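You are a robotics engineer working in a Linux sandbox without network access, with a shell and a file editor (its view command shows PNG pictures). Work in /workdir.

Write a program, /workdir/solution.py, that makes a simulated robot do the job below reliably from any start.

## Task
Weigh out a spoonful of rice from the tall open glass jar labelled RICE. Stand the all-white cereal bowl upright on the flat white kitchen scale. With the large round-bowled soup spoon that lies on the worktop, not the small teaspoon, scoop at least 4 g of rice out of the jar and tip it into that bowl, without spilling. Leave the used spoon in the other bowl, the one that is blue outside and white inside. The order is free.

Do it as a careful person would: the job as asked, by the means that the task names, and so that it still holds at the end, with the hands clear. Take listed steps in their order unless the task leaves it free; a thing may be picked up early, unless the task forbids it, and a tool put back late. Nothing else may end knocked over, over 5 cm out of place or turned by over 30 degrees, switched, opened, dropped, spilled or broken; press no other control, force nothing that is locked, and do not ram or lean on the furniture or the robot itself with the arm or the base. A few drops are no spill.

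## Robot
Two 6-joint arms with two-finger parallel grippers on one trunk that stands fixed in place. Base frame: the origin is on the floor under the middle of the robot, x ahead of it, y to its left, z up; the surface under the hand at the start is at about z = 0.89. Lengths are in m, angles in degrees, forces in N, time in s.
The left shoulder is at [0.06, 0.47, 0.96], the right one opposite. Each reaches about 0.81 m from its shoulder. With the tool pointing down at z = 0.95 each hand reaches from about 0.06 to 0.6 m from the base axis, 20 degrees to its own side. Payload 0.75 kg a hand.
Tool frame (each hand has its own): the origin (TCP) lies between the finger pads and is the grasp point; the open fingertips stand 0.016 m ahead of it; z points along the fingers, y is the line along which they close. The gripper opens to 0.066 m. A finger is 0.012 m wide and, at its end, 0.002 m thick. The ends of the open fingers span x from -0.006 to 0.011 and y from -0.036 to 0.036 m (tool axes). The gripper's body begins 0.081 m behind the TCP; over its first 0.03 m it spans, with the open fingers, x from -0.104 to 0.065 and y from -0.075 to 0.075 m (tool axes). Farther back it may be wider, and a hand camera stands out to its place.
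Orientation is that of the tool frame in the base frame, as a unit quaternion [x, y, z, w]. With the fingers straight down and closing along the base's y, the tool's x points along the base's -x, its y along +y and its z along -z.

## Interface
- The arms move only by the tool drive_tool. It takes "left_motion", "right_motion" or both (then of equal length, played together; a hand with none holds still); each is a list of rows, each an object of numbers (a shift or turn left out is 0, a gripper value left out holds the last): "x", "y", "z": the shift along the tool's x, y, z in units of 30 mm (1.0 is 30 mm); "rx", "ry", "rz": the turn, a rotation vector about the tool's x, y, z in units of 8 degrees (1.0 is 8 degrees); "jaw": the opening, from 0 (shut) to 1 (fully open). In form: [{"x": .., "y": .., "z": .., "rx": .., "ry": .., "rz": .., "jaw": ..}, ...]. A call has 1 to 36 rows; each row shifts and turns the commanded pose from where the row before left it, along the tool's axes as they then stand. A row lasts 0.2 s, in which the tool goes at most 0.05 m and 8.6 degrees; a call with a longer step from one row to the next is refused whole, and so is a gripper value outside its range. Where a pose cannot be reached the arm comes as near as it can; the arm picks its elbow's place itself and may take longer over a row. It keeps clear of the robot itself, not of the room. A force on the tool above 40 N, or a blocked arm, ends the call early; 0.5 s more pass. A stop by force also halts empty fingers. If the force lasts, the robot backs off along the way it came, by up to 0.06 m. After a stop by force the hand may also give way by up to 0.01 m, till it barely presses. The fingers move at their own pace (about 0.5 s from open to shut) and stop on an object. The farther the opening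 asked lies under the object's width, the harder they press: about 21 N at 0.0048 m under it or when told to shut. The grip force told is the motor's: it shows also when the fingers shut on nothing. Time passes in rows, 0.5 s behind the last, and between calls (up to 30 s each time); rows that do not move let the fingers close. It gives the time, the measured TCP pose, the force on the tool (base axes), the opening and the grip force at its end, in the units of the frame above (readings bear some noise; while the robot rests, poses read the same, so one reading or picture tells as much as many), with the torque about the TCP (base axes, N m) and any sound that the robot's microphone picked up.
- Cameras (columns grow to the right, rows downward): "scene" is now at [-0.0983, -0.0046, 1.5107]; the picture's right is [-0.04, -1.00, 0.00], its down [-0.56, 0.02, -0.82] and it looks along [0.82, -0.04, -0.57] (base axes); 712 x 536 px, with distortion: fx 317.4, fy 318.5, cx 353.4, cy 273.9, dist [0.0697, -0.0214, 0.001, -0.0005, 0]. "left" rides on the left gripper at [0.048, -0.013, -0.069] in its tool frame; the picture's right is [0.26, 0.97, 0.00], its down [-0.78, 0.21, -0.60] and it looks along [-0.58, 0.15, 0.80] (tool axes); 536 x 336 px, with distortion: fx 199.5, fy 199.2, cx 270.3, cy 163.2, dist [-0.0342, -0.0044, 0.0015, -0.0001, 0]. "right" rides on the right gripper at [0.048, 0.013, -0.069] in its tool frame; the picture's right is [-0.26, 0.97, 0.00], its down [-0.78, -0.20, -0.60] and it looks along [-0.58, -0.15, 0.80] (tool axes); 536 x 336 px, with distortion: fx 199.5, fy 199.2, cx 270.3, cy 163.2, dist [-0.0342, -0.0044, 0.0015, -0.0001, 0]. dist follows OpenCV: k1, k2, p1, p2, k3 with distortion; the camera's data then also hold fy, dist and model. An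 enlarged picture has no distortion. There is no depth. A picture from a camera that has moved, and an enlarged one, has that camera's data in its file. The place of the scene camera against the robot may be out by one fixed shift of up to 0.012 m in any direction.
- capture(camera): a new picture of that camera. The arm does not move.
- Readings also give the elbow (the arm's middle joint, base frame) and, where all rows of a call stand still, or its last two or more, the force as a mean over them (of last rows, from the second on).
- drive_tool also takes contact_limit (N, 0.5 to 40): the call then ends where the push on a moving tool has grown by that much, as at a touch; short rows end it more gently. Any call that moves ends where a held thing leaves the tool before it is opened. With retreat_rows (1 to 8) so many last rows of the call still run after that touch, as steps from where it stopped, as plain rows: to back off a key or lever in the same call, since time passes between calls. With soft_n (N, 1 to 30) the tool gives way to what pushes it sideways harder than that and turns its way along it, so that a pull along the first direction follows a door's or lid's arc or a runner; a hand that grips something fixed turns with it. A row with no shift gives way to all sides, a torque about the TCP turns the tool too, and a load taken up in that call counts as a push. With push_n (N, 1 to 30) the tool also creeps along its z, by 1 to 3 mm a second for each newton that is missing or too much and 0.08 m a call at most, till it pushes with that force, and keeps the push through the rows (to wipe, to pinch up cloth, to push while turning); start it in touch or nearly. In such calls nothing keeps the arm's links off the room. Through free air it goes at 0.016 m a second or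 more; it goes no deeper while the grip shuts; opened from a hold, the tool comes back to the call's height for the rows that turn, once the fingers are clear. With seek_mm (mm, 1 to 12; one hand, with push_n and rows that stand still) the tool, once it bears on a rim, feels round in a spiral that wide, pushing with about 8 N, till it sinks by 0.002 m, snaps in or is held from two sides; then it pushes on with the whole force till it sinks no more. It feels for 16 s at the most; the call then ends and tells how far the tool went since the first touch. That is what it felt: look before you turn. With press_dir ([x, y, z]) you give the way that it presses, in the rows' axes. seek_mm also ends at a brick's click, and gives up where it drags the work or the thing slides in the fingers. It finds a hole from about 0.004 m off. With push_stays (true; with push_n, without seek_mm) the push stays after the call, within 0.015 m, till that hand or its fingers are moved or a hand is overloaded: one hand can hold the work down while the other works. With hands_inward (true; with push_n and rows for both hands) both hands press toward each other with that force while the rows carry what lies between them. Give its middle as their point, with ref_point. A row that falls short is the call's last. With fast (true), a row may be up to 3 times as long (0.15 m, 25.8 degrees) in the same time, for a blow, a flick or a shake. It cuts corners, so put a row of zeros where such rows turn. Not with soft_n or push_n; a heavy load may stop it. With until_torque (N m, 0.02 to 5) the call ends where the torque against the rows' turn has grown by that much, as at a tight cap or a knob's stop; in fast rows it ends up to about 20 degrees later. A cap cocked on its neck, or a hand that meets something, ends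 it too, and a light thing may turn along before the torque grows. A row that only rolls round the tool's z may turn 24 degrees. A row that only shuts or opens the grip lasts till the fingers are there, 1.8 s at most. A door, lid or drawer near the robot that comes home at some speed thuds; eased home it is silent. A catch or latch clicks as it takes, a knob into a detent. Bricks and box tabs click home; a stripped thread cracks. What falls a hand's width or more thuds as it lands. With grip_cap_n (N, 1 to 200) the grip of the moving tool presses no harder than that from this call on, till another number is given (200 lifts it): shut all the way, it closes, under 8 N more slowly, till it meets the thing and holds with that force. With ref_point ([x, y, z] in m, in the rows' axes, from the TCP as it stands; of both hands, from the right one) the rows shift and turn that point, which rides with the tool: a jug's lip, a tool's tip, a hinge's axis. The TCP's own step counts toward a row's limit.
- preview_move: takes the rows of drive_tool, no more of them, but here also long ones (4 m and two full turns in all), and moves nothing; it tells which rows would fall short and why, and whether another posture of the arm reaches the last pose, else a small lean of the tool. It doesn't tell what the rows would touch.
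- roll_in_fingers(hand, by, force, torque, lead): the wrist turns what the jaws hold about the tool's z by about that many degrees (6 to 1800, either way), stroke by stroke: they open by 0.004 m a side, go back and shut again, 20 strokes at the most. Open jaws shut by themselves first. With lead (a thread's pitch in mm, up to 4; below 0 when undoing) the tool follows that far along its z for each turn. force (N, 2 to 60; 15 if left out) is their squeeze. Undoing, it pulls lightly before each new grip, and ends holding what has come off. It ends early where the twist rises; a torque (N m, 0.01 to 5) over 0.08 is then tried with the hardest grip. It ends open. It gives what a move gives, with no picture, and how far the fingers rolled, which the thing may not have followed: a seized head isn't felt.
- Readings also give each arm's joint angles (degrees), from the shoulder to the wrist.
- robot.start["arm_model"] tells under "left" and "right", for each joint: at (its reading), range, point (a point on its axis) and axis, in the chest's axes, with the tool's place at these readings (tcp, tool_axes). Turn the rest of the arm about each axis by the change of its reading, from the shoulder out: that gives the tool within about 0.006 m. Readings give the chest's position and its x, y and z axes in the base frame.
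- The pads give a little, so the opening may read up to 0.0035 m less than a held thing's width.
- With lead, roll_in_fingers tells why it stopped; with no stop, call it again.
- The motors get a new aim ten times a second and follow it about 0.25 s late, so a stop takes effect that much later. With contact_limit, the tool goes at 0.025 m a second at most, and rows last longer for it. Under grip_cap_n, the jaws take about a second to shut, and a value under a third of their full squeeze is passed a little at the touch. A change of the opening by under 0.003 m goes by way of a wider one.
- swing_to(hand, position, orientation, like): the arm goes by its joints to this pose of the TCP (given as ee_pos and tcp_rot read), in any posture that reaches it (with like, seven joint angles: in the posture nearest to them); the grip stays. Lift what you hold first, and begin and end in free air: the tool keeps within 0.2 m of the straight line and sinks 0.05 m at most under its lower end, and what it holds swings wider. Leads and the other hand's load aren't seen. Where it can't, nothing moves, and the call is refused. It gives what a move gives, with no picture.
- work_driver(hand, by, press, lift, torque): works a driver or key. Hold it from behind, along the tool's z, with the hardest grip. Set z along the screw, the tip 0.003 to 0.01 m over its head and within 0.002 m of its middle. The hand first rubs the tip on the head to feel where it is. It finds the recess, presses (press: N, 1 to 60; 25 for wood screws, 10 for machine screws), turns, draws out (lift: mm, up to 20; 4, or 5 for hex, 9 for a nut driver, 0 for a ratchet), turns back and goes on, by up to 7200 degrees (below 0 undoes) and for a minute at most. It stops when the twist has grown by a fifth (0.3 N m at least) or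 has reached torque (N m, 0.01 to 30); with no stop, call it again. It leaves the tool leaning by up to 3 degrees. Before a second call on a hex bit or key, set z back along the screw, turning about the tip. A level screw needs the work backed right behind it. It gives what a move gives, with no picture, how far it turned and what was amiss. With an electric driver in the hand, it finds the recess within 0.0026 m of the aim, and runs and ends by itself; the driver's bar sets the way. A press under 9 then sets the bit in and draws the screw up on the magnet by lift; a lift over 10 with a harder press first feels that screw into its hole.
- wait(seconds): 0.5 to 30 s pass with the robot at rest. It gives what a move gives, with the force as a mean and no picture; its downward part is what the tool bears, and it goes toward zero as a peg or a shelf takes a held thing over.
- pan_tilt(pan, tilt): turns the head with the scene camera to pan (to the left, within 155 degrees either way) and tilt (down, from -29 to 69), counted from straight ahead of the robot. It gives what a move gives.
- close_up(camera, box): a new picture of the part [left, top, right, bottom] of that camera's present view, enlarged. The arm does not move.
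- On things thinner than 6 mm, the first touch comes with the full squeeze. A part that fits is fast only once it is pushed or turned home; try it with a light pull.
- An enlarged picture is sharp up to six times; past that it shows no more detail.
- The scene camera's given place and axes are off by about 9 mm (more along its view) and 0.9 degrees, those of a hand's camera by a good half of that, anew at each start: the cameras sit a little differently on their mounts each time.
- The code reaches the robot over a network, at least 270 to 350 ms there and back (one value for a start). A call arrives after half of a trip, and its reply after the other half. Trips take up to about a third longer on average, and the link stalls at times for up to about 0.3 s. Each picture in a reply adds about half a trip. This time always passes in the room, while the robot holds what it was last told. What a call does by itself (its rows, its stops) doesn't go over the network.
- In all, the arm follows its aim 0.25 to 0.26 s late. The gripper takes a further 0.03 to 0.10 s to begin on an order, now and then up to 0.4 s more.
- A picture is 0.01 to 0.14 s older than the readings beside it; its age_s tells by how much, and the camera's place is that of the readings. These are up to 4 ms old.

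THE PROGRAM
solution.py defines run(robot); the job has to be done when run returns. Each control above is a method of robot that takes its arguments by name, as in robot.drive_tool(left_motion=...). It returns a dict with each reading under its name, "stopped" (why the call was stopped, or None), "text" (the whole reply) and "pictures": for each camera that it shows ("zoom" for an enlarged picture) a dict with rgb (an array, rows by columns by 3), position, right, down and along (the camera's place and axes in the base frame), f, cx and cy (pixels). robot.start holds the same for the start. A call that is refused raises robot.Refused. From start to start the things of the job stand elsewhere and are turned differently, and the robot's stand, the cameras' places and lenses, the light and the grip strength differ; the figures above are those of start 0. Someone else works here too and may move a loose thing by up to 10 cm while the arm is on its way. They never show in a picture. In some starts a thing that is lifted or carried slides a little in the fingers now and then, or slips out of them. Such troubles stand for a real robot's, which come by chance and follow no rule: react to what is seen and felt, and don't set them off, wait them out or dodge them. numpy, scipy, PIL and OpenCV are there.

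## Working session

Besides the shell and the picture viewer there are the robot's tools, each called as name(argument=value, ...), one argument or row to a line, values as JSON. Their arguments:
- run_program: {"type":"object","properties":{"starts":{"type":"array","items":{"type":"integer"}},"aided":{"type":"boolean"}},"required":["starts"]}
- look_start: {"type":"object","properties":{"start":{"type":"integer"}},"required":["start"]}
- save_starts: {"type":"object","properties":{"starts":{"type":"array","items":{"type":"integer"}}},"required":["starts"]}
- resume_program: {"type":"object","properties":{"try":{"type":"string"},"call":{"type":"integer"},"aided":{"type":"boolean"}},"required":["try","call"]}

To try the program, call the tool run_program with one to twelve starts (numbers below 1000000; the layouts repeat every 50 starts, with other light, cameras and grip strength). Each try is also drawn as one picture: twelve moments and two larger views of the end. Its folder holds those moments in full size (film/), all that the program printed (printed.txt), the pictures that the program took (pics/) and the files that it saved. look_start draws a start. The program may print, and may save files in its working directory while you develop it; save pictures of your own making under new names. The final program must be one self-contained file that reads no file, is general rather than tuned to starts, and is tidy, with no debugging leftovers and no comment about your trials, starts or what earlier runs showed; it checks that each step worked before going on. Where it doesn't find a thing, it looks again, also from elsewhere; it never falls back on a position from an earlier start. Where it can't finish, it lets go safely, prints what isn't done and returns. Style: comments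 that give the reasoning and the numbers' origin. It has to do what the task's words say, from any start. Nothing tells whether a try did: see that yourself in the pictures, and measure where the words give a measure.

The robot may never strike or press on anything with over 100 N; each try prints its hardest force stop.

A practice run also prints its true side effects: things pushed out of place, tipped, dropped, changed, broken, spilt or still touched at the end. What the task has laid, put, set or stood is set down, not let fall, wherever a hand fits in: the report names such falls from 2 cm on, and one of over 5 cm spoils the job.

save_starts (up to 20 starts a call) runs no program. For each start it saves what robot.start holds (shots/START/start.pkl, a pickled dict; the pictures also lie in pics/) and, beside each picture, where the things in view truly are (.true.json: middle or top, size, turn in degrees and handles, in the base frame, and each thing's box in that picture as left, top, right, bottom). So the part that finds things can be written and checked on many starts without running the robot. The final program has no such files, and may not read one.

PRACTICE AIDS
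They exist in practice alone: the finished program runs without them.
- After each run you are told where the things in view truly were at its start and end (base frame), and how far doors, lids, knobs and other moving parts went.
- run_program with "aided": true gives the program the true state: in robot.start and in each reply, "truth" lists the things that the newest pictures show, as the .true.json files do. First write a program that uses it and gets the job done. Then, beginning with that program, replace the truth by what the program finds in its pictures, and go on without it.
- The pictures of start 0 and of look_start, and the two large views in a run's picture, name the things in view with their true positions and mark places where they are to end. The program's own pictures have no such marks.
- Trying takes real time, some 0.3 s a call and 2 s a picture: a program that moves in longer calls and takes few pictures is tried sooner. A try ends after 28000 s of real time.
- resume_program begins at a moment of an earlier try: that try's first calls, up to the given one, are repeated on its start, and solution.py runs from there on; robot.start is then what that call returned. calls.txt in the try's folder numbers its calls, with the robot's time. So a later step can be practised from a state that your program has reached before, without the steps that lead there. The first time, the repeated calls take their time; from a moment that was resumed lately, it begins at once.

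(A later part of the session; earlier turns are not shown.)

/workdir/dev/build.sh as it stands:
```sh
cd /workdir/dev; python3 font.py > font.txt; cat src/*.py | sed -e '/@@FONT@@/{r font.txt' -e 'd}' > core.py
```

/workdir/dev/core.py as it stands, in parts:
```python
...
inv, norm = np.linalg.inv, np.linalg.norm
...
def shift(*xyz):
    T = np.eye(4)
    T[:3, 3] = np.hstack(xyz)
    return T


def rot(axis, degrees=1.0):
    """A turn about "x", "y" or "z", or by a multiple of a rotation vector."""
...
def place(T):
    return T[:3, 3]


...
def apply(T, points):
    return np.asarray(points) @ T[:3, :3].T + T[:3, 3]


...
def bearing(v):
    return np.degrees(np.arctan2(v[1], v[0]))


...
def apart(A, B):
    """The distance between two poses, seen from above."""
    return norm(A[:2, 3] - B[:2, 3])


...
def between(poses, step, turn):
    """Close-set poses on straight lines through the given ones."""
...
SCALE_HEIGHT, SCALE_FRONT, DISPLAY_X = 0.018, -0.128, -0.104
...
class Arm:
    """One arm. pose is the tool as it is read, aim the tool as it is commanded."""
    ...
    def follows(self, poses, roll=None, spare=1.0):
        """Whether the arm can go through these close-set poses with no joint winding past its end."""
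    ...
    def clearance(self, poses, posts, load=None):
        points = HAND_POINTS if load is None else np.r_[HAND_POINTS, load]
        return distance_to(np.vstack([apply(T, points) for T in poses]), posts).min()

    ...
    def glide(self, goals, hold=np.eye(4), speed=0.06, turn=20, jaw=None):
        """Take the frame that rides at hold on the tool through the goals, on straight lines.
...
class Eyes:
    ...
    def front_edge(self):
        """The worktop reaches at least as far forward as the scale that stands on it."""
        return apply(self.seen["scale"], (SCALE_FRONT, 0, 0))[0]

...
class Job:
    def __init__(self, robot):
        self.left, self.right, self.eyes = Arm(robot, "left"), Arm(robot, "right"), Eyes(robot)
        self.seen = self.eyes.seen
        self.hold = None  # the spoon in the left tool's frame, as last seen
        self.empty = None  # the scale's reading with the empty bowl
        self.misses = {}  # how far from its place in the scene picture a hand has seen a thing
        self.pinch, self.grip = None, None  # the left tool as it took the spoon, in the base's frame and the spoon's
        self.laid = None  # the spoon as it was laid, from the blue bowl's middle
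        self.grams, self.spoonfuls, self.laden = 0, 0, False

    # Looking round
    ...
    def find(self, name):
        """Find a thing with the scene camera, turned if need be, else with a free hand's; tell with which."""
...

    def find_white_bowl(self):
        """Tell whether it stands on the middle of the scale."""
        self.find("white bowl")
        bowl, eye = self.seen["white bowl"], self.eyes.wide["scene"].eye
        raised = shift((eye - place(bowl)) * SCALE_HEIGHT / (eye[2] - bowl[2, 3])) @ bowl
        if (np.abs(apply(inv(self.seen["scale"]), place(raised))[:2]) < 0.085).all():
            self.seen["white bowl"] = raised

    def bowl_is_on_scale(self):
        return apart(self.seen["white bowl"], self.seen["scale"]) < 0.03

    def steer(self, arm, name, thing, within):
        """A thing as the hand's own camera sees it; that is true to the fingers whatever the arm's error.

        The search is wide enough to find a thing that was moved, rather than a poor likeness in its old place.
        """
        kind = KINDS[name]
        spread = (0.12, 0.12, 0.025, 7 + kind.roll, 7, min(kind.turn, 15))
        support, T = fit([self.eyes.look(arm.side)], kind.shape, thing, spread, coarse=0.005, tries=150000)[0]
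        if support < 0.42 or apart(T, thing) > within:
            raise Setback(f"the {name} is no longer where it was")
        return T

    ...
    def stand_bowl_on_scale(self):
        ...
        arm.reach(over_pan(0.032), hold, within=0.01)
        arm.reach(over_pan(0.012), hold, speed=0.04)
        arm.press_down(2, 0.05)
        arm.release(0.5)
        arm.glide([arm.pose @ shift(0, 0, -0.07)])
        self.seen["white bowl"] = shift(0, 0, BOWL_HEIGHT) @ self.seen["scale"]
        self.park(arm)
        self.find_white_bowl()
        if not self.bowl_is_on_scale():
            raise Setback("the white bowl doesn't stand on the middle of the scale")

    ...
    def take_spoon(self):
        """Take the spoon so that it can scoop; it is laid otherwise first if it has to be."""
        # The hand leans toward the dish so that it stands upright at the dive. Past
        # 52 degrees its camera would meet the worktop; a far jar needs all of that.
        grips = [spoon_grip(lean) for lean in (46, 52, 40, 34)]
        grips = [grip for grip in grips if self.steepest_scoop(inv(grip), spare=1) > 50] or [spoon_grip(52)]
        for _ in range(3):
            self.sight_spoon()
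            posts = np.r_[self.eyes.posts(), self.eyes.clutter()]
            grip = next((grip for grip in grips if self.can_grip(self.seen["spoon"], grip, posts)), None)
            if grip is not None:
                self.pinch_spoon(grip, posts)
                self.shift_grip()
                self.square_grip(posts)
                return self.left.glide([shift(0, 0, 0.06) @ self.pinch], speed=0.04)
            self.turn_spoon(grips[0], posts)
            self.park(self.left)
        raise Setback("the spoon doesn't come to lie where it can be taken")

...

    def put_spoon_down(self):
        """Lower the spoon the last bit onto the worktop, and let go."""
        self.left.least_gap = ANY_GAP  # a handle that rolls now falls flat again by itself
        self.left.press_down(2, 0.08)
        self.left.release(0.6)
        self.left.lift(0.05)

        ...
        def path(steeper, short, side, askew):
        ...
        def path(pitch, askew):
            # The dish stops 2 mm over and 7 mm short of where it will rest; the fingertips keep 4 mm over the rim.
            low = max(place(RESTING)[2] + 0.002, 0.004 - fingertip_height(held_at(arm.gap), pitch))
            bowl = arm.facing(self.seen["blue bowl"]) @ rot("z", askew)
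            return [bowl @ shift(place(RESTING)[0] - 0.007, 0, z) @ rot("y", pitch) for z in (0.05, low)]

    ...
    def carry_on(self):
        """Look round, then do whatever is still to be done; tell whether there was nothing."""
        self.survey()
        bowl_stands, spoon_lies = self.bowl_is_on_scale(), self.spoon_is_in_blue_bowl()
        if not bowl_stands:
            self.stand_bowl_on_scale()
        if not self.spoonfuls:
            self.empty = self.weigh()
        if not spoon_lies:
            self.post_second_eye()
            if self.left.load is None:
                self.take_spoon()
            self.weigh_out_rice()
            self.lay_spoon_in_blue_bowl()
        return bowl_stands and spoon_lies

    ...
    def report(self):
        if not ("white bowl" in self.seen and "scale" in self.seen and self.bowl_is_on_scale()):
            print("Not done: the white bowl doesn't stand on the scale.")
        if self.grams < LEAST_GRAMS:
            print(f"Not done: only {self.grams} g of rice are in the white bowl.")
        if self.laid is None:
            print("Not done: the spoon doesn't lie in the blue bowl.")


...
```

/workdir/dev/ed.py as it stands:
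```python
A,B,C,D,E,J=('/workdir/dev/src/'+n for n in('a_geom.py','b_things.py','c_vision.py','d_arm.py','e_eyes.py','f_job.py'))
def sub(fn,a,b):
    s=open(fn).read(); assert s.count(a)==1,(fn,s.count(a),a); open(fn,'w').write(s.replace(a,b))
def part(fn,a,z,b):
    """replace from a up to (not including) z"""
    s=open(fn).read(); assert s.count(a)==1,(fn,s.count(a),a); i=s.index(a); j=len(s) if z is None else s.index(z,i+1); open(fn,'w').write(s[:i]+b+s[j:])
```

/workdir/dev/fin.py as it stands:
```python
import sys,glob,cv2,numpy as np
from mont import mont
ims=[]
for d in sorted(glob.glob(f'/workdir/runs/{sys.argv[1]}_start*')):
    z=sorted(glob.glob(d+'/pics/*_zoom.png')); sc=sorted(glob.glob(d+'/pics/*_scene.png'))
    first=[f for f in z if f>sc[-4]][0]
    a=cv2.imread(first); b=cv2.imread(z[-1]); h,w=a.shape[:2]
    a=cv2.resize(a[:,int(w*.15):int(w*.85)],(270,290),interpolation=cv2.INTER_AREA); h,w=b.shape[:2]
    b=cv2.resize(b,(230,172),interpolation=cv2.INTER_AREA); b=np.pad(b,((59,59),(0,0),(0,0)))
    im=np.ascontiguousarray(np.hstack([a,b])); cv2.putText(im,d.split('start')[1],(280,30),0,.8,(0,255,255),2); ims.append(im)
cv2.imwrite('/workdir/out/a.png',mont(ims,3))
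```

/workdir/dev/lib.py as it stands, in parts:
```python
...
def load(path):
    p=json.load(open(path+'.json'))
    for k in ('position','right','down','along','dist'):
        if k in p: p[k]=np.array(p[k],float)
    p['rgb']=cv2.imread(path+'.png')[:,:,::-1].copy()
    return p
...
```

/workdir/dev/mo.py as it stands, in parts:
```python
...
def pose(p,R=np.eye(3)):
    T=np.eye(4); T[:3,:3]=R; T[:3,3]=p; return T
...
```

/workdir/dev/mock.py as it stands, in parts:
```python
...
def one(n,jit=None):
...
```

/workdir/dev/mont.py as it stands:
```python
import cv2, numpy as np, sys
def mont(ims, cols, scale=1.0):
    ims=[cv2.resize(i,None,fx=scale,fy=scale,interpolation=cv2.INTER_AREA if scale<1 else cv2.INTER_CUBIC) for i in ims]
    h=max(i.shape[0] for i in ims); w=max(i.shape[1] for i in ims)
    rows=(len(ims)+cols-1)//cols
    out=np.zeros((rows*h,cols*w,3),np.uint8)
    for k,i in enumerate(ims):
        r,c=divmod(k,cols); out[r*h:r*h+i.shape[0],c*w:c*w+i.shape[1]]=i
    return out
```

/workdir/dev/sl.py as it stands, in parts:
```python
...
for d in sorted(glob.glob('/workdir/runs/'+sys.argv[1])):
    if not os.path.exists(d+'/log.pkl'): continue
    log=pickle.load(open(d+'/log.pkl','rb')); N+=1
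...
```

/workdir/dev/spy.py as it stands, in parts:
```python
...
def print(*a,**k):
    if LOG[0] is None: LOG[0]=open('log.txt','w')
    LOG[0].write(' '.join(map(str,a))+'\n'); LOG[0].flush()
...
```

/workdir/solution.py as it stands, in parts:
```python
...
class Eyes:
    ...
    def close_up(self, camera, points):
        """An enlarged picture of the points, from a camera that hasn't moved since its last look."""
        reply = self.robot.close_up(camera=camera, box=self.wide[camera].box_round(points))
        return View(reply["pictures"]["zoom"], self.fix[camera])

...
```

run_program(
  starts=[3205,3247,3248,3249,3255,3263,3271,3278,3288,3291],
)

```text
start 3205: the program ran to its end; ended at 219 s after 132 calls; force stops 0; side effects: none; picture: runs/057_start3205/film.png
truly, at the start (base frame, m): cereal bowl middle [0.533, -0.367, 0.921], turned -118.0 degrees; kitchen scale pan top [0.428, -0.07, 0.908], turned -90.0 degrees; soup spoon middle [0.493, 0.301, 0.899], turned -22.0 degrees; rice jar middle [0.352, 0.153, 0.969], turned -107.0 degrees; cereal bowl middle [0.56, 0.17, 0.921], turned -90.0 degrees; kitchen scale tare button middle [0.324, -0.125, 0.909], slid to -0.0 (shut 0.0, open 0.002); kitchen scale middle [0.41, -0.07, 0.899], turned -90.0 degrees
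truly, at the end (base frame, m): cereal bowl middle [0.422, -0.066, 0.939], turned -74.0 degrees; kitchen scale pan top [0.428, -0.07, 0.908], turned -90.0 degrees; soup spoon middle [0.516, 0.196, 0.945], turned -34.0 degrees; rice jar middle [0.352, 0.153, 0.969], turned -107.0 degrees; cereal bowl middle [0.56, 0.17, 0.921], turned -90.0 degrees; over-door hook middle [0.327, -0.828, 0.826], turned -90.0 degrees
truly, parts that move: kitchen scale tare button slides from 0 (shut) to 2 (open) mm: -0 at the start, -0 to -0 on the way, -0 at the end; cutlery drawer slides from 0 (shut) to 420 (open) mm: 0 at the start, 0 to 0 on the way, 0 at the end; cloth drawer slides from 0 (shut) to 420 (open) mm: 0 at the start, 0 to 0 on the way, 0 at the end
Looking again: the white bowl is no longer where it was.

start 3247: the program ran to its end; ended at 204 s after 118 calls; force stops 0; side effects: none; picture: runs/057_start3247/film.png
truly, at the start (base frame, m): cereal bowl middle [0.469, -0.302, 0.921], turned -64.0 degrees; kitchen scale pan top [0.378, -0.02, 0.908], turned -90.0 degrees; soup spoon middle [0.38, 0.361, 0.899], turned -83.0 degrees; rice jar middle [0.297, 0.158, 0.969], turned -44.0 degrees; cereal bowl middle [0.51, 0.22, 0.921], turned -90.0 degrees; kitchen scale tare button middle [0.274, -0.075, 0.909], slid to -0.0 (shut 0.0, open 0.002); kitchen scale middle [0.36, -0.02, 0.899], turned -90.0 degrees
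truly, at the end (base frame, m): cereal bowl middle [0.378, -0.017, 0.939], turned -29.0 degrees; kitchen scale pan top [0.378, -0.02, 0.908], turned -90.0 degrees; soup spoon middle [0.466, 0.241, 0.944], turned -26.0 degrees; rice jar middle [0.297, 0.158, 0.969], turned -44.0 degrees; cereal bowl middle [0.51, 0.22, 0.921], turned -90.0 degrees; over-door hook middle [0.277, -0.778, 0.826], turned -90.0 degrees; mug middle [0.61, 0.602, 0.937], turned -90.0 degrees; teaspoon middle [0.52, 0.85, 0.897], turned -90.0 degrees
truly, parts that move: kitchen scale tare button slides from 0 (shut) to 2 (open) mm: -0 at the start, -0 to -0 on the way, -0 at the end; cutlery drawer slides from 0 (shut) to 420 (open) mm: 0 at the start, 0 to 0 on the way, 0 at the end; cloth drawer slides from 0 (shut) to 420 (open) mm: 0 at the start, 0 to 0 on the way, 0 at the end

start 3248: the program ran to its end; ended at 270 s after 150 calls; force stops 0; side effects: none; picture: runs/057_start3248/film.png
truly, at the start (base frame, m): cereal bowl middle [0.391, -0.365, 0.921], turned 106.0 degrees; kitchen scale pan top [0.378, -0.02, 0.908], turned -90.0 degrees; soup spoon middle [0.43, 0.345, 0.899], turned -176.0 degrees; rice jar middle [0.294, 0.189, 0.969], turned 40.0 degrees; cereal bowl middle [0.453, 0.207, 0.921], turned 95.0 degrees; kitchen scale tare button middle [0.274, -0.075, 0.909], slid to -0.0 (shut 0.0, open 0.002); kitchen scale middle [0.36, -0.02, 0.899], turned -90.0 degrees
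truly, at the end (base frame, m): cereal bowl middle [0.374, -0.02, 0.939], turned 144.0 degrees; kitchen scale pan top [0.378, -0.02, 0.908], turned -90.0 degrees; soup spoon middle [0.439, 0.255, 0.945], turned -75.0 degrees; rice jar middle [0.294, 0.189, 0.969], turned 40.0 degrees; cereal bowl middle [0.453, 0.207, 0.921], turned 95.0 degrees; mug middle [0.61, 0.602, 0.937], turned -90.0 degrees; teaspoon middle [0.52, 0.85, 0.897], turned -90.0 degrees
truly, parts that move: kitchen scale tare button slides from 0 (shut) to 2 (open) mm: -0 at the start, -0 to -0 on the way, -0 at the end; cutlery drawer slides from 0 (shut) to 420 (open) mm: 0 at the start, 0 to 0 on the way, 0 at the end; cloth drawer slides from 0 (shut) to 420 (open) mm: 0 at the start, 0 to 0 on the way, 0 at the end

start 3249: the program ran to its end; ended at 233 s after 135 calls; force stops 0; side effects: none; picture: runs/057_start3249/film.png
truly, at the start (base frame, m): cereal bowl middle [0.429, -0.194, 0.921], turned 173.0 degrees; kitchen scale pan top [0.378, -0.02, 0.908], turned -90.0 degrees; soup spoon middle [0.43, 0.35, 0.899], turned -90.0 degrees; rice jar middle [0.34, 0.134, 0.969], turned 12.0 degrees; cereal bowl middle [0.587, 0.204, 0.921], turned 99.0 degrees; kitchen scale tare button middle [0.274, -0.075, 0.909], slid to -0.0 (shut 0.0, open 0.002); kitchen scale middle [0.36, -0.02, 0.899], turned -90.0 degrees
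truly, at the end (base frame, m): cereal bowl middle [0.366, -0.008, 0.939], turned -180.0 degrees; kitchen scale pan top [0.378, -0.02, 0.908], turned -90.0 degrees; soup spoon middle [0.54, 0.223, 0.945], turned -24.0 degrees; rice jar middle [0.34, 0.134, 0.969], turned 12.0 degrees; cereal bowl middle [0.587, 0.204, 0.921], turned 99.0 degrees; over-door hook middle [0.277, -0.778, 0.826], turned -90.0 degrees; mug middle [0.61, 0.602, 0.937], turned -90.0 degrees; tea towel loop middle [0.272, -0.778, 0.797], turned -90.0 degrees; teaspoon middle [0.52, 0.85, 0.897], turned -90.0 degrees
truly, parts that move: kitchen scale tare button slides from 0 (shut) to 2 (open) mm: -0 at the start, -0 to -0 on the way, -0 at the end; cutlery drawer slides from 0 (shut) to 420 (open) mm: 0 at the start, 0 to 0 on the way, 0 at the end; cloth drawer slides from 0 (shut) to 420 (open) mm: 0 at the start, 0 to 0 on the way, 0 at the end
Looking again: the white bowl isn't where it was seen.

start 3255: the program ran to its end; ended at 203 s after 128 calls; force stops 0; side effects: none; picture: runs/057_start3255/film.png
truly, at the start (base frame, m): cereal bowl middle [0.533, -0.367, 0.921], turned -118.0 degrees; kitchen scale pan top [0.428, -0.07, 0.908], turned -90.0 degrees; soup spoon middle [0.493, 0.301, 0.899], turned -22.0 degrees; rice jar middle [0.352, 0.153, 0.969], turned -107.0 degrees; cereal bowl middle [0.56, 0.17, 0.921], turned -90.0 degrees; kitchen scale middle [0.41, -0.07, 0.899], turned -90.0 degrees; kitchen scale tare button middle [0.324, -0.125, 0.909], slid to -0.0 (shut 0.0, open 0.002); over-door hook middle [0.327, -0.828, 0.826], turned -90.0 degrees; tea towel loop middle [0.322, -0.828, 0.797], turned -90.0 degrees
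truly, at the end (base frame, m): cereal bowl middle [0.425, -0.047, 0.939], turned -67.0 degrees; kitchen scale pan top [0.428, -0.07, 0.908], turned -90.0 degrees; soup spoon middle [0.535, 0.215, 0.945], turned -59.0 degrees; rice jar middle [0.352, 0.153, 0.969], turned -107.0 degrees; cereal bowl middle [0.56, 0.17, 0.921], turned -90.0 degrees; over-door hook middle [0.327, -0.828, 0.826], turned -90.0 degrees
truly, parts that move: kitchen scale tare button slides from 0 (shut) to 2 (open) mm: -0 at the start, -0 to -0 on the way, -0 at the end; cutlery drawer slides from 0 (shut) to 420 (open) mm: 0 at the start, 0 to 0 on the way, 0 at the end; cloth drawer slides from 0 (shut) to 420 (open) mm: 0 at the start, 0 to 0 on the way, 0 at the end
Looking again: the white bowl isn't where it was seen.

start 3263: the program ran to its end; ended at 196 s after 115 calls; force stops 0; side effects: none; picture: runs/057_start3263/film.png
truly, at the start (base frame, m): cereal bowl middle [0.481, -0.244, 0.921], turned -122.0 degrees; kitchen scale pan top [0.378, 0.03, 0.908], turned -90.0 degrees; soup spoon middle [0.391, 0.374, 0.899], turned 2.0 degrees; rice jar middle [0.396, 0.229, 0.969], turned 125.0 degrees; cereal bowl middle [0.588, 0.313, 0.921], turned -161.0 degrees; kitchen scale middle [0.36, 0.03, 0.899], turned -90.0 degrees; kitchen scale tare button middle [0.274, -0.025, 0.909], slid to -0.0 (shut 0.0, open 0.002)
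truly, at the end (base frame, m): cereal bowl middle [0.383, 0.035, 0.939], turned -95.0 degrees; kitchen scale pan top [0.378, 0.03, 0.908], turned -90.0 degrees; soup spoon middle [0.539, 0.33, 0.945], turned -23.0 degrees; rice jar middle [0.396, 0.229, 0.969], turned 125.0 degrees; cereal bowl middle [0.588, 0.313, 0.921], turned -161.0 degrees; over-door hook middle [0.277, -0.728, 0.826], turned -90.0 degrees; tea towel loop middle [0.272, -0.728, 0.797], turned -90.0 degrees; mug middle [0.61, 0.652, 0.937], turned -90.0 degrees
truly, parts that move: kitchen scale tare button slides from 0 (shut) to 2 (open) mm: -0 at the start, -0 to -0 on the way, -0 at the end; cutlery drawer slides from 0 (shut) to 420 (open) mm: 0 at the start, 0 to 0 on the way, 0 at the end; cloth drawer slides from 0 (shut) to 420 (open) mm: 0 at the start, 0 to 0 on the way, 0 at the end

start 3271: the program ran to its end; ended at 255 s after 140 calls; force stops 0; side effects: none; picture: runs/057_start3271/film.png
truly, at the start (base frame, m): cereal bowl middle [0.452, -0.325, 0.921], turned 141.0 degrees; kitchen scale pan top [0.428, -0.02, 0.908], turned -90.0 degrees; soup spoon middle [0.432, 0.321, 0.899], turned 75.0 degrees; rice jar middle [0.348, 0.153, 0.969], turned -48.0 degrees; cereal bowl middle [0.56, 0.22, 0.921], turned -90.0 degrees; kitchen scale tare button middle [0.324, -0.075, 0.909], slid to -0.0 (shut 0.0, open 0.002); kitchen scale middle [0.41, -0.02, 0.899], turned -90.0 degrees
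truly, at the end (base frame, m): cereal bowl middle [0.434, -0.017, 0.939], turned 172.0 degrees; soup spoon middle [0.515, 0.243, 0.945], turned -33.0 degrees; rice jar middle [0.348, 0.153, 0.969], turned -48.0 degrees; cereal bowl middle [0.56, 0.22, 0.921], turned -90.0 degrees; over-door hook middle [0.327, -0.778, 0.826], turned -90.0 degrees; tea towel loop middle [0.322, -0.778, 0.797], turned -90.0 degrees
truly, parts that move: kitchen scale tare button slides from 0 (shut) to 2 (open) mm: -0 at the start, -0 to -0 on the way, -0 at the end; cutlery drawer slides from 0 (shut) to 420 (open) mm: 0 at the start, 0 to 0 on the way, 0 at the end; cloth drawer slides from 0 (shut) to 420 (open) mm: 0 at the start, 0 to 0 on the way, 0 at the end

start 3278: the program ran to its end; ended at 238 s after 140 calls; force stops 0; side effects: none; picture: runs/057_start3278/film.png
truly, at the start (base frame, m): cereal bowl middle [0.417, -0.364, 0.921], turned -155.0 degrees; kitchen scale pan top [0.378, -0.02, 0.908], turned -90.0 degrees; soup spoon middle [0.419, 0.333, 0.899], turned 39.0 degrees; rice jar middle [0.354, 0.16, 0.969], turned -80.0 degrees; cereal bowl middle [0.606, 0.202, 0.921], turned -165.0 degrees; kitchen scale tare button middle [0.274, -0.075, 0.909], slid to -0.0 (shut 0.0, open 0.002); kitchen scale middle [0.36, -0.02, 0.899], turned -90.0 degrees
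truly, at the end (base frame, m): cereal bowl middle [0.367, -0.012, 0.939], turned -128.0 degrees; kitchen scale pan top [0.378, -0.02, 0.908], turned -90.0 degrees; soup spoon middle [0.561, 0.226, 0.945], turned -22.0 degrees; rice jar middle [0.354, 0.16, 0.969], turned -80.0 degrees; cereal bowl middle [0.606, 0.202, 0.921], turned -165.0 degrees; over-door hook middle [0.277, -0.778, 0.826], turned -90.0 degrees; mug middle [0.61, 0.602, 0.937], turned -90.0 degrees; tea towel loop middle [0.272, -0.778, 0.797], turned -90.0 degrees; teaspoon middle [0.52, 0.85, 0.897], turned -90.0 degrees
truly, parts that move: kitchen scale tare button slides from 0 (shut) to 2 (open) mm: -0 at the start, -0 to -0 on the way, -0 at the end; cutlery drawer slides from 0 (shut) to 420 (open) mm: 0 at the start, 0 to 0 on the way, 0 at the end; cloth drawer slides from 0 (shut) to 420 (open) mm: 0 at the start, 0 to 0 on the way, 0 at the end

start 3288: the program ran to its end; ended at 915 s after 739 calls; force stops 0; side effects: cutlery tray soup spoon8 on the floor; picture: runs/057_start3288/film.png
truly, at the start (base frame, m): cereal bowl middle [0.429, -0.384, 0.921], turned 47.0 degrees; kitchen scale pan top [0.428, -0.07, 0.908], turned -90.0 degrees; soup spoon middle [0.405, 0.266, 0.899], turned -2.0 degrees; rice jar middle [0.4, 0.101, 0.969], turned -154.0 degrees; cereal bowl middle [0.598, 0.133, 0.921], turned 166.0 degrees; kitchen scale tare button middle [0.324, -0.125, 0.909], slid to -0.0 (shut 0.0, open 0.002); kitchen scale middle [0.41, -0.07, 0.899], turned -90.0 degrees; mug middle [0.66, 0.552, 0.937], turned -90.0 degrees
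truly, at the end (base frame, m): cereal bowl middle [0.425, -0.062, 0.939], turned 83.0 degrees; kitchen scale pan top [0.428, -0.07, 0.908], turned -90.0 degrees; soup spoon middle [0.273, 0.391, 0.009], turned 177.0 degrees; rice jar middle [0.4, 0.101, 0.969], turned -154.0 degrees; cereal bowl middle [0.598, 0.133, 0.921], turned 166.0 degrees; over-door hook middle [0.327, -0.828, 0.826], turned -90.0 degrees
truly, parts that move: kitchen scale tare button slides from 0 (shut) to 2 (open) mm: -0 at the start, -0 to -0 on the way, -0 at the end; cutlery drawer slides from 0 (shut) to 420 (open) mm: 0 at the start, 0 to 0 on the way, 0 at the end; kettle switch turns from 0 (shut) to 14 (open) degrees: 0 at the start, 0 to 0 on the way, 0 at the end
Looking again: the white bowl isn't where it was seen.
Looking again: the left hand lost its hold.
Looking again: the left hand lost its hold.
Looking again: the left hand lost its hold.
Looking again: the spoon isn't to be seen.
Looking again: the spoon isn't to be seen.
Looking again: the spoon isn't to be seen.
Looking again: the spoon isn't to be seen.
Looking again: the spoon isn't to be seen.
Looking again: the spoon isn't to be seen.
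Looking again: the spoon isn't to be seen.
Looking again: the spoon isn't to be seen.
Looking again: the spoon isn't to be seen.
Looking again: the spoon isn't to be seen.
Not done: the white bowl doesn't stand on the scale.
Not done: only 0 g of rice are in the white bowl.
Not done: the spoon doesn't lie in the blue bowl.

start 3291: the program ran to its end; ended at 240 s after 142 calls; force stops 0; side effects: none; picture: runs/057_start3291/film.png
truly, at the start (base frame, m): cereal bowl middle [0.554, -0.326, 0.921], turned -133.0 degrees; kitchen scale pan top [0.428, -0.02, 0.908], turned -90.0 degrees; soup spoon middle [0.458, 0.327, 0.899], turned 148.0 degrees; rice jar middle [0.413, 0.171, 0.969], turned -59.0 degrees; cereal bowl middle [0.642, 0.248, 0.921], turned -7.0 degrees; kitchen scale tare button middle [0.324, -0.075, 0.909], slid to -0.0 (shut 0.0, open 0.002); kitchen scale middle [0.41, -0.02, 0.899], turned -90.0 degrees; over-door hook middle [0.327, -0.778, 0.826], turned -90.0 degrees; tea towel loop middle [0.322, -0.778, 0.797], turned -90.0 degrees
truly, at the end (base frame, m): cereal bowl middle [0.436, -0.018, 0.939], turned -101.0 degrees; soup spoon middle [0.598, 0.268, 0.944], turned -24.0 degrees; rice jar middle [0.413, 0.171, 0.969], turned -59.0 degrees; cereal bowl middle [0.642, 0.248, 0.921], turned -7.0 degrees; over-door hook middle [0.327, -0.778, 0.826], turned -90.0 degrees; tea towel loop middle [0.322, -0.778, 0.797], turned -90.0 degrees
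truly, parts that move: kitchen scale tare button slides from 0 (shut) to 2 (open) mm: -0 at the start, -0 to -0 on the way, -0 at the end; cutlery drawer slides from 0 (shut) to 420 (open) mm: 0 at the start, 0 to 0 on the way, 0 at the end; cloth drawer slides from 0 (shut) to 420 (open) mm: 0 at the start, 0 to 0 on the way, 0 at the end
```

```bash
cd /workdir; python3 - <<'EOF'
import itertools
L=[l.split() for l in open('runs/057_start3288/calls.txt')]
out=[]
for k,g in itertools.groupby(L[:330],key=lambda l:'pic' if l[3] in('capture','close_up') else l[3]):
    g=list(g); out.append(f"{g[0][0]}:{k[:5]}x{len(g)}@{float(g[-1][1]):.0f}")
print(' '.join(out))
EOF
ls runs/057_start3288/pics | grep left.png | tr '\n' ' '; ls runs/057_start3288/pics | grep right.png | tr '\n' ' '
```

```text
1:swingx2@5 3:pan_tx1@6 4:picx8@13 12:drivex1@15 13:swingx1@17 14:picx1@18 15:drivex2@23 17:swingx2@26 19:pan_tx1@27 20:picx8@34 28:drivex1@37 29:swingx1@39 30:picx1@40 31:drivex1@43 32:picx1@43 33:drivex4@54 37:picx2@56 39:drivex6@69 45:swingx1@72 46:picx4@74 50:drivex1@78 51:swingx1@80 52:picx11@89 63:drivex1@91 64:swingx1@94 65:picx1@94 66:swingx1@98 67:picx1@98 68:drivex7@112 75:picx2@113 77:drivex6@125 83:waitx1@127 84:drivex2@132 86:swingx2@138 88:pan_tx1@140 89:picx10@148 99:drivex1@150 100:swingx1@153 101:picx11@161 112:drivex1@163 113:swingx1@166 114:picx1@166 115:swingx1@170 116:picx1@170 117:drivex14@198 131:picx2@198 133:drivex5@210 138:waitx1@211 139:drivex2@216 141:swingx2@222 143:pan_tx1@223 144:picx10@232 154:drivex1@234 155:swingx1@236 156:picx11@245 167:drivex1@247 168:swingx1@250 169:picx1@250 170:swingx1@253 171:picx1@254 172:drivex14@281 186:picx2@282 188:drivex7@299 195:waitx1@301 196:drivex2@306 198:swingx2@311 200:pan_tx1@313 201:picx10@321 211:drivex1@323 212:swingx1@326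 213:picx14@337 227:swingx1@340 228:picx5@344 233:swingx1@346 234:picx5@350 239:swingx1@352 240:picx5@356 245:swingx1@360 246:picx5@365 251:swingx3@372 254:pan_tx1@373 255:picx10@382 265:drivex1@384 266:swingx1@386 267:picx14@397 281:swingx1@400 282:picx5@404 287:swingx1@406 288:picx5@410 293:swingx1@412 294:picx5@416 299:swingx1@420 300:picx5@424 305:swingx3@432 308:pan_tx1@433 309:picx10@441 319:drivex1@443 320:swingx1@446 321:picx10@453
000_left.png 076_left.png 078_left.png 088_left.png 131_left.png 134_left.png 151_left.png 192_left.png 194_left.png 211_left.png 255_left.png 261_left.png 268_left.png 274_left.png 311_left.png 317_left.png 323_left.png 330_left.png 366_left.png 372_left.png 378_left.png 385_left.png 421_left.png 427_left.png 433_left.png 440_left.png 476_left.png 482_left.png 488_left.png 494_left.png 531_left.png 537_left.png 543_left.png 549_left.png 586_left.png 592_left.png 598_left.png 604_left.png 641_left.png 647_left.png 653_left.png 659_left.png 696_left.png 702_left.png 708_left.png 714_left.png 750_left.png 756_left.png 762_left.png 768_left.png 000_right.png 016_right.png 034_right.png 036_right.png 065_right.png 122_right.png 183_right.png 244_right.png 300_right.png 355_right.png 410_right.png 465_right.png 520_right.png 575_right.png 630_right.png 685_right.png 739_right.png 
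```

View /workdir/runs/057_start3288/film.png

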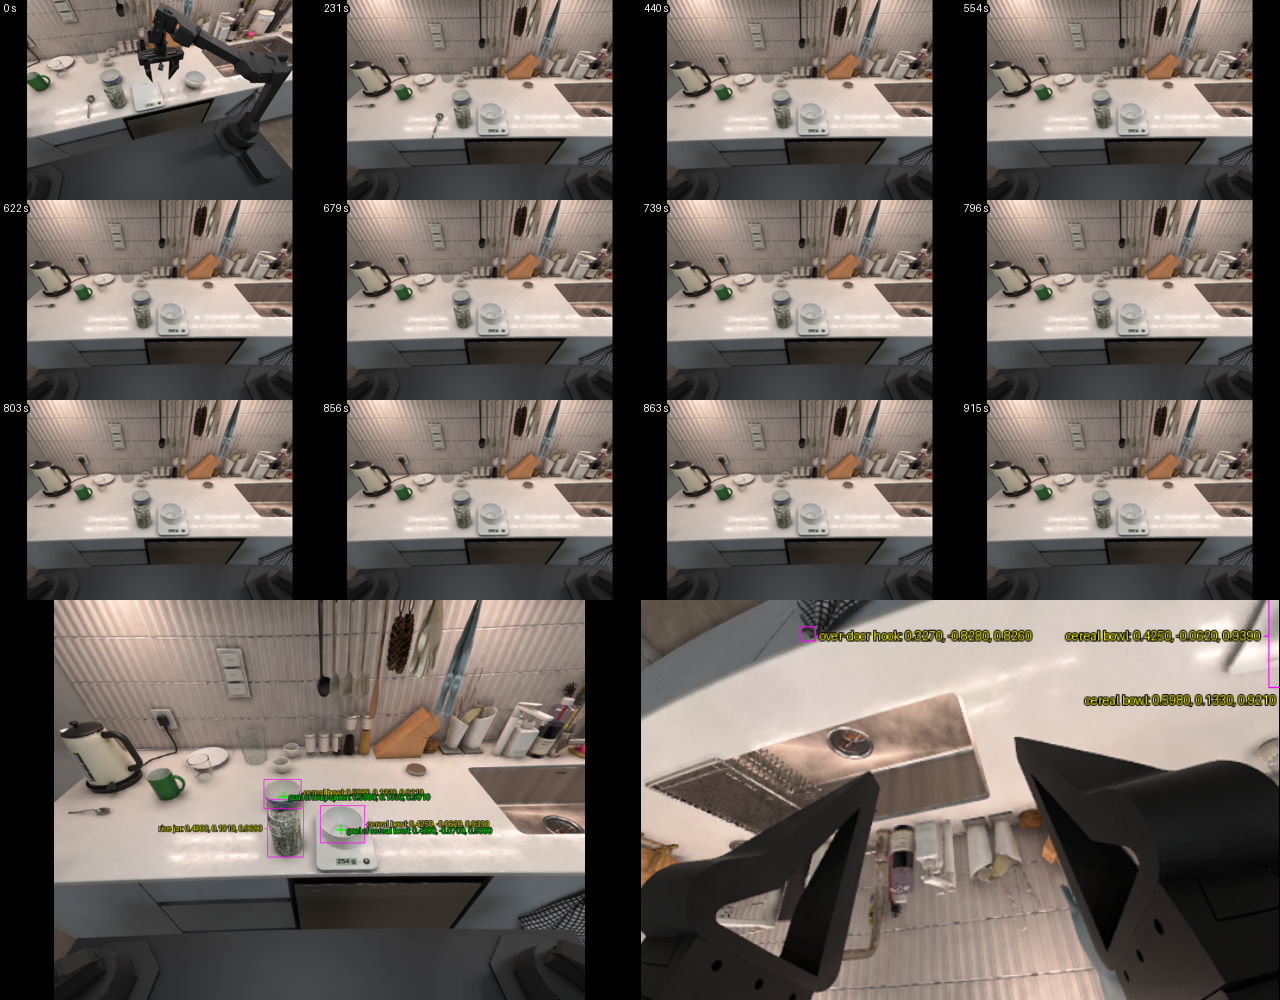

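```bash
cd /workdir; sed -n '77,87p;133,140p;186,199p' runs/057_start3288/calls.txt | tr '\n' ';'; cat > dev/probe2.py <<'EOF'
import numpy as np
def run(robot):
    s=robot.start
    print({k:s[k] for k in s if k.startswith('left_')})
    for c in('scene','right','left'):
        r=robot.capture(camera=c)
        print(c,[(t['centre'],t['yaw'],t.get('size')) for t in r['truth'] if 'soup' in t['name']])
    robot.close_up(camera='scene',box=[100,200,340,380])
EOF
cp dev/probe2.py solution.py
```

```text
77 115.5 s drive_tool;78 116.9 s drive_tool;79 119.8 s drive_tool;80 120.9 s drive_tool;81 122.8 s drive_tool;82 125.3 s drive_tool;83 127.1 s wait;84 129.8 s drive_tool;85 132.3 s drive_tool;86 135.1 s swing_to;87 138.1 s swing_to;133 200.8 s drive_tool;134 203.7 s drive_tool;135 204.7 s drive_tool;136 206.6 s drive_tool;137 209.6 s drive_tool;138 211.4 s wait;139 213.5 s drive_tool;140 216.0 s drive_tool;186 281.5 s capture;187 282.1 s close_up;188 284.4 s drive_tool;189 287.4 s drive_tool;190 290.3 s drive_tool;191 291.4 s drive_tool;192 293.3 s drive_tool;193 295.7 s drive_tool;194 298.9 s drive_tool;195 300.7 s wait;196 303.0 s drive_tool;197 305.6 s drive_tool;198 308.4 s swing_to;199 311.4 s swing_to;
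```

resume_program(
  try="057_start3288",
  call=195,
  aided=true,
)

```text
start 3288: the program ran to its end; ended at 303 s after 4 calls; force stops 0; side effects: cutlery tray soup spoon8 on the floor; picture: runs/058_start3288/film.png
truly, at the start (base frame, m): cereal bowl middle [0.429, -0.384, 0.921], turned 47.0 degrees; kitchen scale pan top [0.428, -0.07, 0.908], turned -90.0 degrees; soup spoon middle [0.405, 0.266, 0.899], turned -2.0 degrees; rice jar middle [0.4, 0.101, 0.969], turned -154.0 degrees; cereal bowl middle [0.598, 0.133, 0.921], turned 166.0 degrees; kitchen scale tare button middle [0.324, -0.125, 0.909], slid to -0.0 (shut 0.0, open 0.002); kitchen scale middle [0.41, -0.07, 0.899], turned -90.0 degrees; mug middle [0.66, 0.552, 0.937], turned -90.0 degrees
truly, at the end (base frame, m): cereal bowl middle [0.425, -0.062, 0.939], turned 83.0 degrees; kitchen scale pan top [0.428, -0.07, 0.908], turned -90.0 degrees; rice jar middle [0.4, 0.101, 0.969], turned -154.0 degrees; cereal bowl middle [0.598, 0.133, 0.921], turned 166.0 degrees; cotton glove middle [0.785, -0.334, 1.342]; rubber glove middle [0.79, -0.45, 1.285]; palm scrubber middle [0.786, -0.232, 1.36], turned -150.0 degrees; wooden spatula middle [0.795, -0.195, 1.285], turned -38.0 degrees; rubber glove middle [0.812, -0.437, 1.285]; palm scrubber middle [0.804, -0.263, 1.352], turned -150.0 degrees; kitchen scale tare button middle [0.324, -0.125, 0.909], slid to -0.0 (shut 0.0, open 0.002); kitchen scale middle [0.41, -0.07, 0.899], turned -90.0 degrees; cotton glove middle [0.817, -0.33, 1.342]; wide turner middle [0.796, -0.144, 1.32], turned -38.0 degrees; cutlery drawer middle [0.551, 0.327, 0.75], slid to 0.0 (shut 0.0, open 0.42); narrow turner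 middle [0.794, -0.099, 1.327], turned -38.0 degrees
truly, parts that move: kitchen scale tare button slides from 0 (shut) to 2 (open) mm: -0 at the start, -0 to -0 on the way, -0 at the end; cutlery drawer slides from 0 (shut) to 420 (open) mm: 0 at the start, 0 to 0 on the way, 0 at the end; cloth drawer slides from 0 (shut) to 420 (open) mm: 0 at the start, 0 to 0 on the way, 0 at the end
{'left_ee_pos': [0.3522, 0.2449, 1.1114], 'left_tcp_rot': [0.087, 0.92, -0.036, 0.38], 'left_ft_force': [4.5, -0.9, 1.9], 'left_mean force': [4.27, -1.22, 2.6], 'left_ft_torque': [-0.28, -0.06, -0.22], 'left_finger_gap': 0.0, 'left_finger_force': 25.5, 'left_joint angles': [52.3, -20.4, 0.0, 112.1, -34.0, 56.7, 52.3], 'left_elbow': [0.0298, 0.5076, 1.2631]}
scene [([0.273, 0.391, 0.009], 177.0, [0.177, 0.045, 0.018])]
right [([0.273, 0.391, 0.009], 177.0, [0.177, 0.045, 0.018])]
left []
```

```bash
cd /workdir/dev; cat > bo.py <<'EOF'
import glob,pickle,os
from core import *
np.set_printoptions(precision=3,suppress=True,linewidth=200)
for d in sorted(glob.glob('/workdir/runs/0[2345]*')):
    if not os.path.exists(d+'/log.pkl') or 'left hand lost' not in open(d+'/printed.txt').read(): continue
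    L=pickle.load(open(d+'/log.pkl','rb'))
    sp=[(i,t) for i,e in enumerate(L) for t in e['r'].get('truth',[]) if t['name']=='soup spoon']
    pan=[t['top'] for e in L for t in e['r'].get('truth',[]) if t['name']=='kitchen scale pan']
    if not pan: continue
    edge=pan[0][0]-.148
    last=None
    for i,e in enumerate(L):
        r=e['r']
        if 'left_finger_gap' not in r: continue
        if last is not None and .003<last['left_finger_gap']<.012 and last['left_finger_force']>5 and r['left_finger_gap']<.001:
            b=[t for j,t in sp if j<i][-1:]; a=[t for j,t in sp if j>i][:1]
            if a and b:
                a,b=a[0],b[0]; dv=np.subtract(a['centre'],b['centre'])
                print(d[14:],'/'.join(e['who'][2:5])[-32:],'tcp',np.array(last['left_ee_pos'])-(edge,0,.89),'->',np.array(r['left_ee_pos'])-(edge,0,.89),'before x %.3f yaw %d'%(b['centre'][0]-edge,b['yaw']),'after x %.3f yaw %d'%(a['centre'][0]-edge,a['yaw']),'own frame',apply(rot('z',-b['yaw']),dv))
        last=r
EOF
python3 bo.py
```

```text
026_start104 glide/drive tcp [0.19  0.391 0.025] -> [0.192 0.39  0.062] before x 0.198 yaw -91 after x 0.198 yaw -91 own frame [-0.002 -0.    -0.015]
038_start201 take_spoon/glide/drive tcp [0.204 0.442 0.052] -> [0.205 0.441 0.088] before x 0.195 yaw -100 after x 0.195 yaw -101 own frame [-0.008 -0.001 -0.025]
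038_start221 weigh_out_rice/scoop/carry tcp [0.125 0.335 0.072] -> [-0.027  0.284  0.319] before x 0.158 yaw 5 after x -0.027 yaw 154 own frame [-0.191 -0.061 -0.949]
038_start242 ake_spoon/turn_spoon/pinch_spoon tcp [0.145 0.311 0.016] -> [0.146 0.309 0.039] before x 0.144 yaw 94 after x 0.145 yaw 93 own frame [-0.007 -0.001  0.   ]
046_start409 take_spoon/glide/drive tcp [0.164 0.381 0.021] -> [0.165 0.375 0.075] before x 0.181 yaw -34 after x 0.181 yaw -36 own frame [-0.002  0.003  0.   ]
046_start414 weigh_out_rice/scoop/carry tcp [0.11  0.314 0.075] -> [0.091 0.321 0.174] before x 0.124 yaw -41 after x 0.046 yaw -8 own frame [-0.102 -0.002 -0.068]
046_start414 take_spoon/glide/drive tcp [0.1   0.387 0.025] -> [0.104 0.388 0.081] before x 0.101 yaw -80 after x 0.104 yaw -83 own frame [-0.003  0.004 -0.001]
047_start422 weigh_out_rice/pour/carry tcp [0.042 0.232 0.259] -> [0.045 0.214 0.262] before x 0.060 yaw -41 after x 0.067 yaw -3 own frame [ 0.032 -0.026 -0.076]
047_start428 take_spoon/glide/drive tcp [0.167 0.324 0.019] -> [0.166 0.318 0.075] before x 0.191 yaw -1 after x 0.180 yaw -1 own frame [-0.011  0.001  0.   ]
048_start436 take_spoon/glide/drive tcp [0.222 0.34  0.017] -> [0.227 0.341 0.071] before x 0.228 yaw -77 after x 0.228 yaw -77 own frame [-0.005  0.001  0.   ]
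049_start446 take_spoon/glide/drive tcp [0.119 0.32  0.021] -> [0.12  0.312 0.074] before x 0.148 yaw 23 after x 0.135 yaw 24 own frame [-0.016 -0.005  0.   ]
049_start502 weigh_out_rice/scoop/carry tcp [0.163 0.408 0.078] -> [0.164 0.406 0.207] before x 0.152 yaw -114 after x 0.179 yaw -112 own frame [-0.062  0.002 -0.06 ]
```

```bash
cd /workdir/dev; cat > /tmp/e8.py <<'EOF'
import sys; sys.path.insert(0,'/workdir/dev')
from ed import *
sub(J,"                return self.left.glide([shift(0, 0, 0.06) @ self.pinch], speed=0.04)\n","                return self.lift_spoon(posts)\n")
sub(J,"    def put_spoon_down(self):",'''    def lift_spoon(self, posts):
        """Lift the spoon, and take it in from the worktop's edge if there is room: a dropped one bounces 0.1 m."""
        arm, way = self.left, [shift(0, 0, 0.06) @ self.pinch]
        short = self.eyes.front_edge() + 0.12 - apply(self.pinch, arm.load)[:, 0].min()
        for share, higher in product((1, 0.5), (0.02, 0.05, 0.08)) if short > 0.015 else ():
            tools = between([way[0], shift(share * short, 0, higher) @ way[0]], 0.02, 10)
            if arm.follows(tools, arm.joints[3]) and arm.clearance(tools[1:], posts, arm.load) > 0.025:
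                way = tools
                break
        arm.glide(way, speed=0.04)

    def put_spoon_down(self):''')
part(J,"    def find_white_bowl(self):","    def steer(self",'''    def find_white_bowl(self):
        """Find it on the worktop or on the scale, and note whether it stands on the scale's middle."""
        self.find("white bowl")
        bowl, eye = self.seen["white bowl"], self.eyes.wide["scene"].eye
        raised = shift((eye - place(bowl)) * SCALE_HEIGHT / (eye[2] - bowl[2, 3])) @ bowl
        if (np.abs(apply(inv(self.seen["scale"]), place(raised))[:2]) < 0.085).all():
            self.seen["white bowl"] = raised
        self.bowl_stands = apart(raised, self.seen["scale"]) < 0.03

''')
sub(J,"        if not self.bowl_is_on_scale():\n","        if not self.bowl_stands:\n")
sub(J,"bowl_stands, spoon_lies = self.bowl_is_on_scale(), self","bowl_stands, spoon_lies = self.bowl_stands, self")
sub(J,'''if not ("white bowl" in self.seen and "scale" in self.seen and self.bowl_is_on_scale()):''',"if not self.bowl_stands:")
sub(J,"        self.grams, self.spoonfuls, self.laden = 0, 0, False\n","        self.grams, self.spoonfuls, self.laden, self.bowl_stands = 0, 0, False, False\n")
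EOF
python3 /tmp/e8.py && sh build.sh; python3 lint.py; grep -n bowl_is_on_scale core.py; cat > m6.py <<'EOF'
import mock
from mock import *
ls=Job.lift_spoon
def f(s,p):
    e=s.eyes.front_edge(); a=apply(s.left.pose,s.left.load)[:,0].min()-e; ls(s,p); print('edge %.3f -> %.3f z %.2f yaw %d'%(a,apply(s.left.pose,s.left.load)[:,0].min()-e,s.left.pose[2,3]-.89,bearing((s.left.pose@s.hold)[:2,0])),end=' | ')
Job.lift_spoon=f
tr=Arm.travel
def t(a,*k):
    if a.load is not None and 'scoop' in [f.name for f in traceback.extract_stack()]: print('SWING',end=' ')
    return tr(a,*k)
Arm.travel=t
for n in range(50): one(n)
EOF
python3 m6.py | sed 's/pinches.*minc/minc/; s/cpu.*//' | paste - -
```

```text
long []
unused in display_shape {'eye'}
attr never read set()
blank runs [] trailing 0
[]
edge 0.091 -> 0.126 z 0.10 yaw -5 | 0 ok minc 0.04 roll/row 8 minp 30 	edge 0.115 -> 0.116 z 0.09 yaw -100 | 1 ok minc 0.052 roll/row 9 minp 47 
edge 0.081 -> 0.121 z 0.10 yaw -114 | 2 ok minc 0.048 roll/row 14 minp 45 	edge 0.162 -> 0.163 z 0.09 yaw -90 | 3 ok minc 0.055 roll/row 11 minp 51 
edge 0.162 -> 0.163 z 0.09 yaw -90 | 4 ok minc 0.036 roll/row 12 minp 48 	edge 0.103 -> 0.125 z 0.10 yaw 8 | 5 ok minc 0.036 roll/row 3 minp 27 
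edge 0.133 -> 0.136 z 0.09 yaw -82 | 6 ok minc 0.034 roll/row 11 minp 45 	edge 0.200 -> 0.200 z 0.09 yaw -95 | 7 ok minc 0.047 roll/row 13 minp 44 
edge 0.076 -> 0.123 z 0.10 yaw -63 | 8 ok minc 0.072 roll/row 6 minp 47 	edge 0.101 -> 0.124 z 0.10 yaw -37 | 9 ok minc 0.044 roll/row 7 minp 26 
edge 0.143 -> 0.147 z 0.09 yaw 17 | 10 ok minc 0.046 roll/row 3 minp 28 	edge 0.162 -> 0.163 z 0.09 yaw -90 | 11 ok minc 0.04 roll/row 8 minp 44 
edge 0.124 -> 0.127 z 0.09 yaw -74 | 12 ok minc 0.04 roll/row 8 minp 47 	edge 0.055 -> 0.125 z 0.13 yaw 3 | 13 ok minc 0.029 roll/row 8 minp 24 
edge 0.039 -> 0.124 z 0.10 yaw -38 | 14 ok minc 0.073 roll/row 10 minp 13 	edge 0.129 -> 0.132 z 0.09 yaw -76 | 15 ok minc 0.049 roll/row 6 minp 46 
edge 0.154 -> 0.157 z 0.09 yaw -78 | 16 ok minc 0.041 roll/row 11 minp 46 	edge 0.035 -> 0.124 z 0.10 yaw -18 | 17 ok minc 0.036 roll/row 5 minp 16 
edge 0.082 -> 0.123 z 0.10 yaw -64 | 18 ok minc 0.036 roll/row 12 minp 39 	edge 0.122 -> 0.126 z 0.09 yaw -58 | 19 ok minc 0.058 roll/row 5 minp 45 
edge 0.027 -> 0.125 z 0.10 yaw 7 | 20 ok minc 0.026 roll/row 4 minp 36 	edge 0.048 -> 0.125 z 0.10 yaw 6 | 21 ok minc 0.047 roll/row 5 minp 29 
edge 0.126 -> 0.129 z 0.09 yaw -76 | 22 ok minc 0.04 roll/row 10 minp 44 	edge 0.051 -> 0.125 z 0.16 yaw -4 | 23 ok minc 0.029 roll/row 7 minp 17 
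edge 0.085 -> 0.087 z 0.09 yaw -150 | SWING 24 ok minc 0.031 roll/row 4 minp 46 	edge 0.127 -> 0.131 z 0.09 yaw -66 | 25 ok minc 0.048 roll/row 7 minp 47 
edge 0.098 -> 0.123 z 0.10 yaw -61 | 26 ok minc 0.027 roll/row 8 minp 44 	edge 0.022 -> 0.124 z 0.10 yaw -35 | 27 ok minc 0.041 roll/row 4 minp 18 
edge 0.077 -> 0.125 z 0.10 yaw 3 | 28 ok minc 0.036 roll/row 4 minp 29 	edge 0.058 -> 0.125 z 0.10 yaw -2 | 29 ok minc 0.025 roll/row 7 minp 27 
edge 0.140 -> 0.142 z 0.09 yaw -93 | 30 ok minc 0.02 roll/row 9 minp 47 	edge 0.069 -> 0.124 z 0.10 yaw -39 | 31 ok minc 0.051 roll/row 4 minp 27 
edge 0.025 -> 0.125 z 0.13 yaw -6 | 32 ok minc 0.034 roll/row 3 minp 34 	edge 0.038 -> 0.125 z 0.13 yaw -7 | 33 ok minc 0.053 roll/row 3 minp 30 
edge 0.144 -> 0.146 z 0.09 yaw -87 | 34 ok minc 0.033 roll/row 10 minp 45 	edge 0.077 -> 0.079 z 0.09 yaw -143 | SWING 35 ok minc 0.048 roll/row 3 minp 47 
edge 0.188 -> 0.191 z 0.09 yaw -76 | 36 ok minc 0.071 roll/row 8 minp 48 	edge 0.172 -> 0.174 z 0.09 yaw -86 | 37 ok minc 0.041 roll/row 10 minp 45 
edge 0.019 -> 0.125 z 0.10 yaw -1 | 38 ok minc 0.036 roll/row 3 minp 32 	edge 0.028 -> 0.124 z 0.13 yaw -39 | 39 ok minc 0.025 roll/row 5 minp 30 
edge 0.091 -> 0.122 z 0.10 yaw -124 | SWING 40 ok minc 0.045 roll/row 3 minp 45 	edge 0.125 -> 0.129 z 0.09 yaw -60 | 41 ok minc 0.021 roll/row 7 minp 40 
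edge 0.073 -> 0.124 z 0.10 yaw -52 | 42 ok minc 0.03 roll/row 5 minp 29 	edge 0.069 -> 0.122 z 0.10 yaw -112 | 43 ok minc 0.033 roll/row 10 minp 46 
edge 0.112 -> 0.113 z 0.09 yaw -95 | 44 ok minc 0.032 roll/row 10 minp 49 	edge 0.116 -> 0.117 z 0.09 yaw -84 | 45 ok minc 0.065 roll/row 7 minp 45 
edge 0.052 -> 0.124 z 0.10 yaw 25 | 46 ok minc 0.025 roll/row 4 minp 46 	edge 0.118 -> 0.120 z 0.09 yaw -83 | 47 ok minc 0.036 roll/row 9 minp 45 
edge 0.094 -> 0.098 z 0.09 yaw -176 | SWING 48 ok minc 0.036 roll/row 5 minp 45 	edge 0.162 -> 0.163 z 0.09 yaw -90 | 49 ok minc 0.052 roll/row 10 minp 46 
```

```bash
cd /workdir/dev; cp -r src src_v59; cp core.py ../solution.py; python3 fin.py 057
```

```text
(no output)
```

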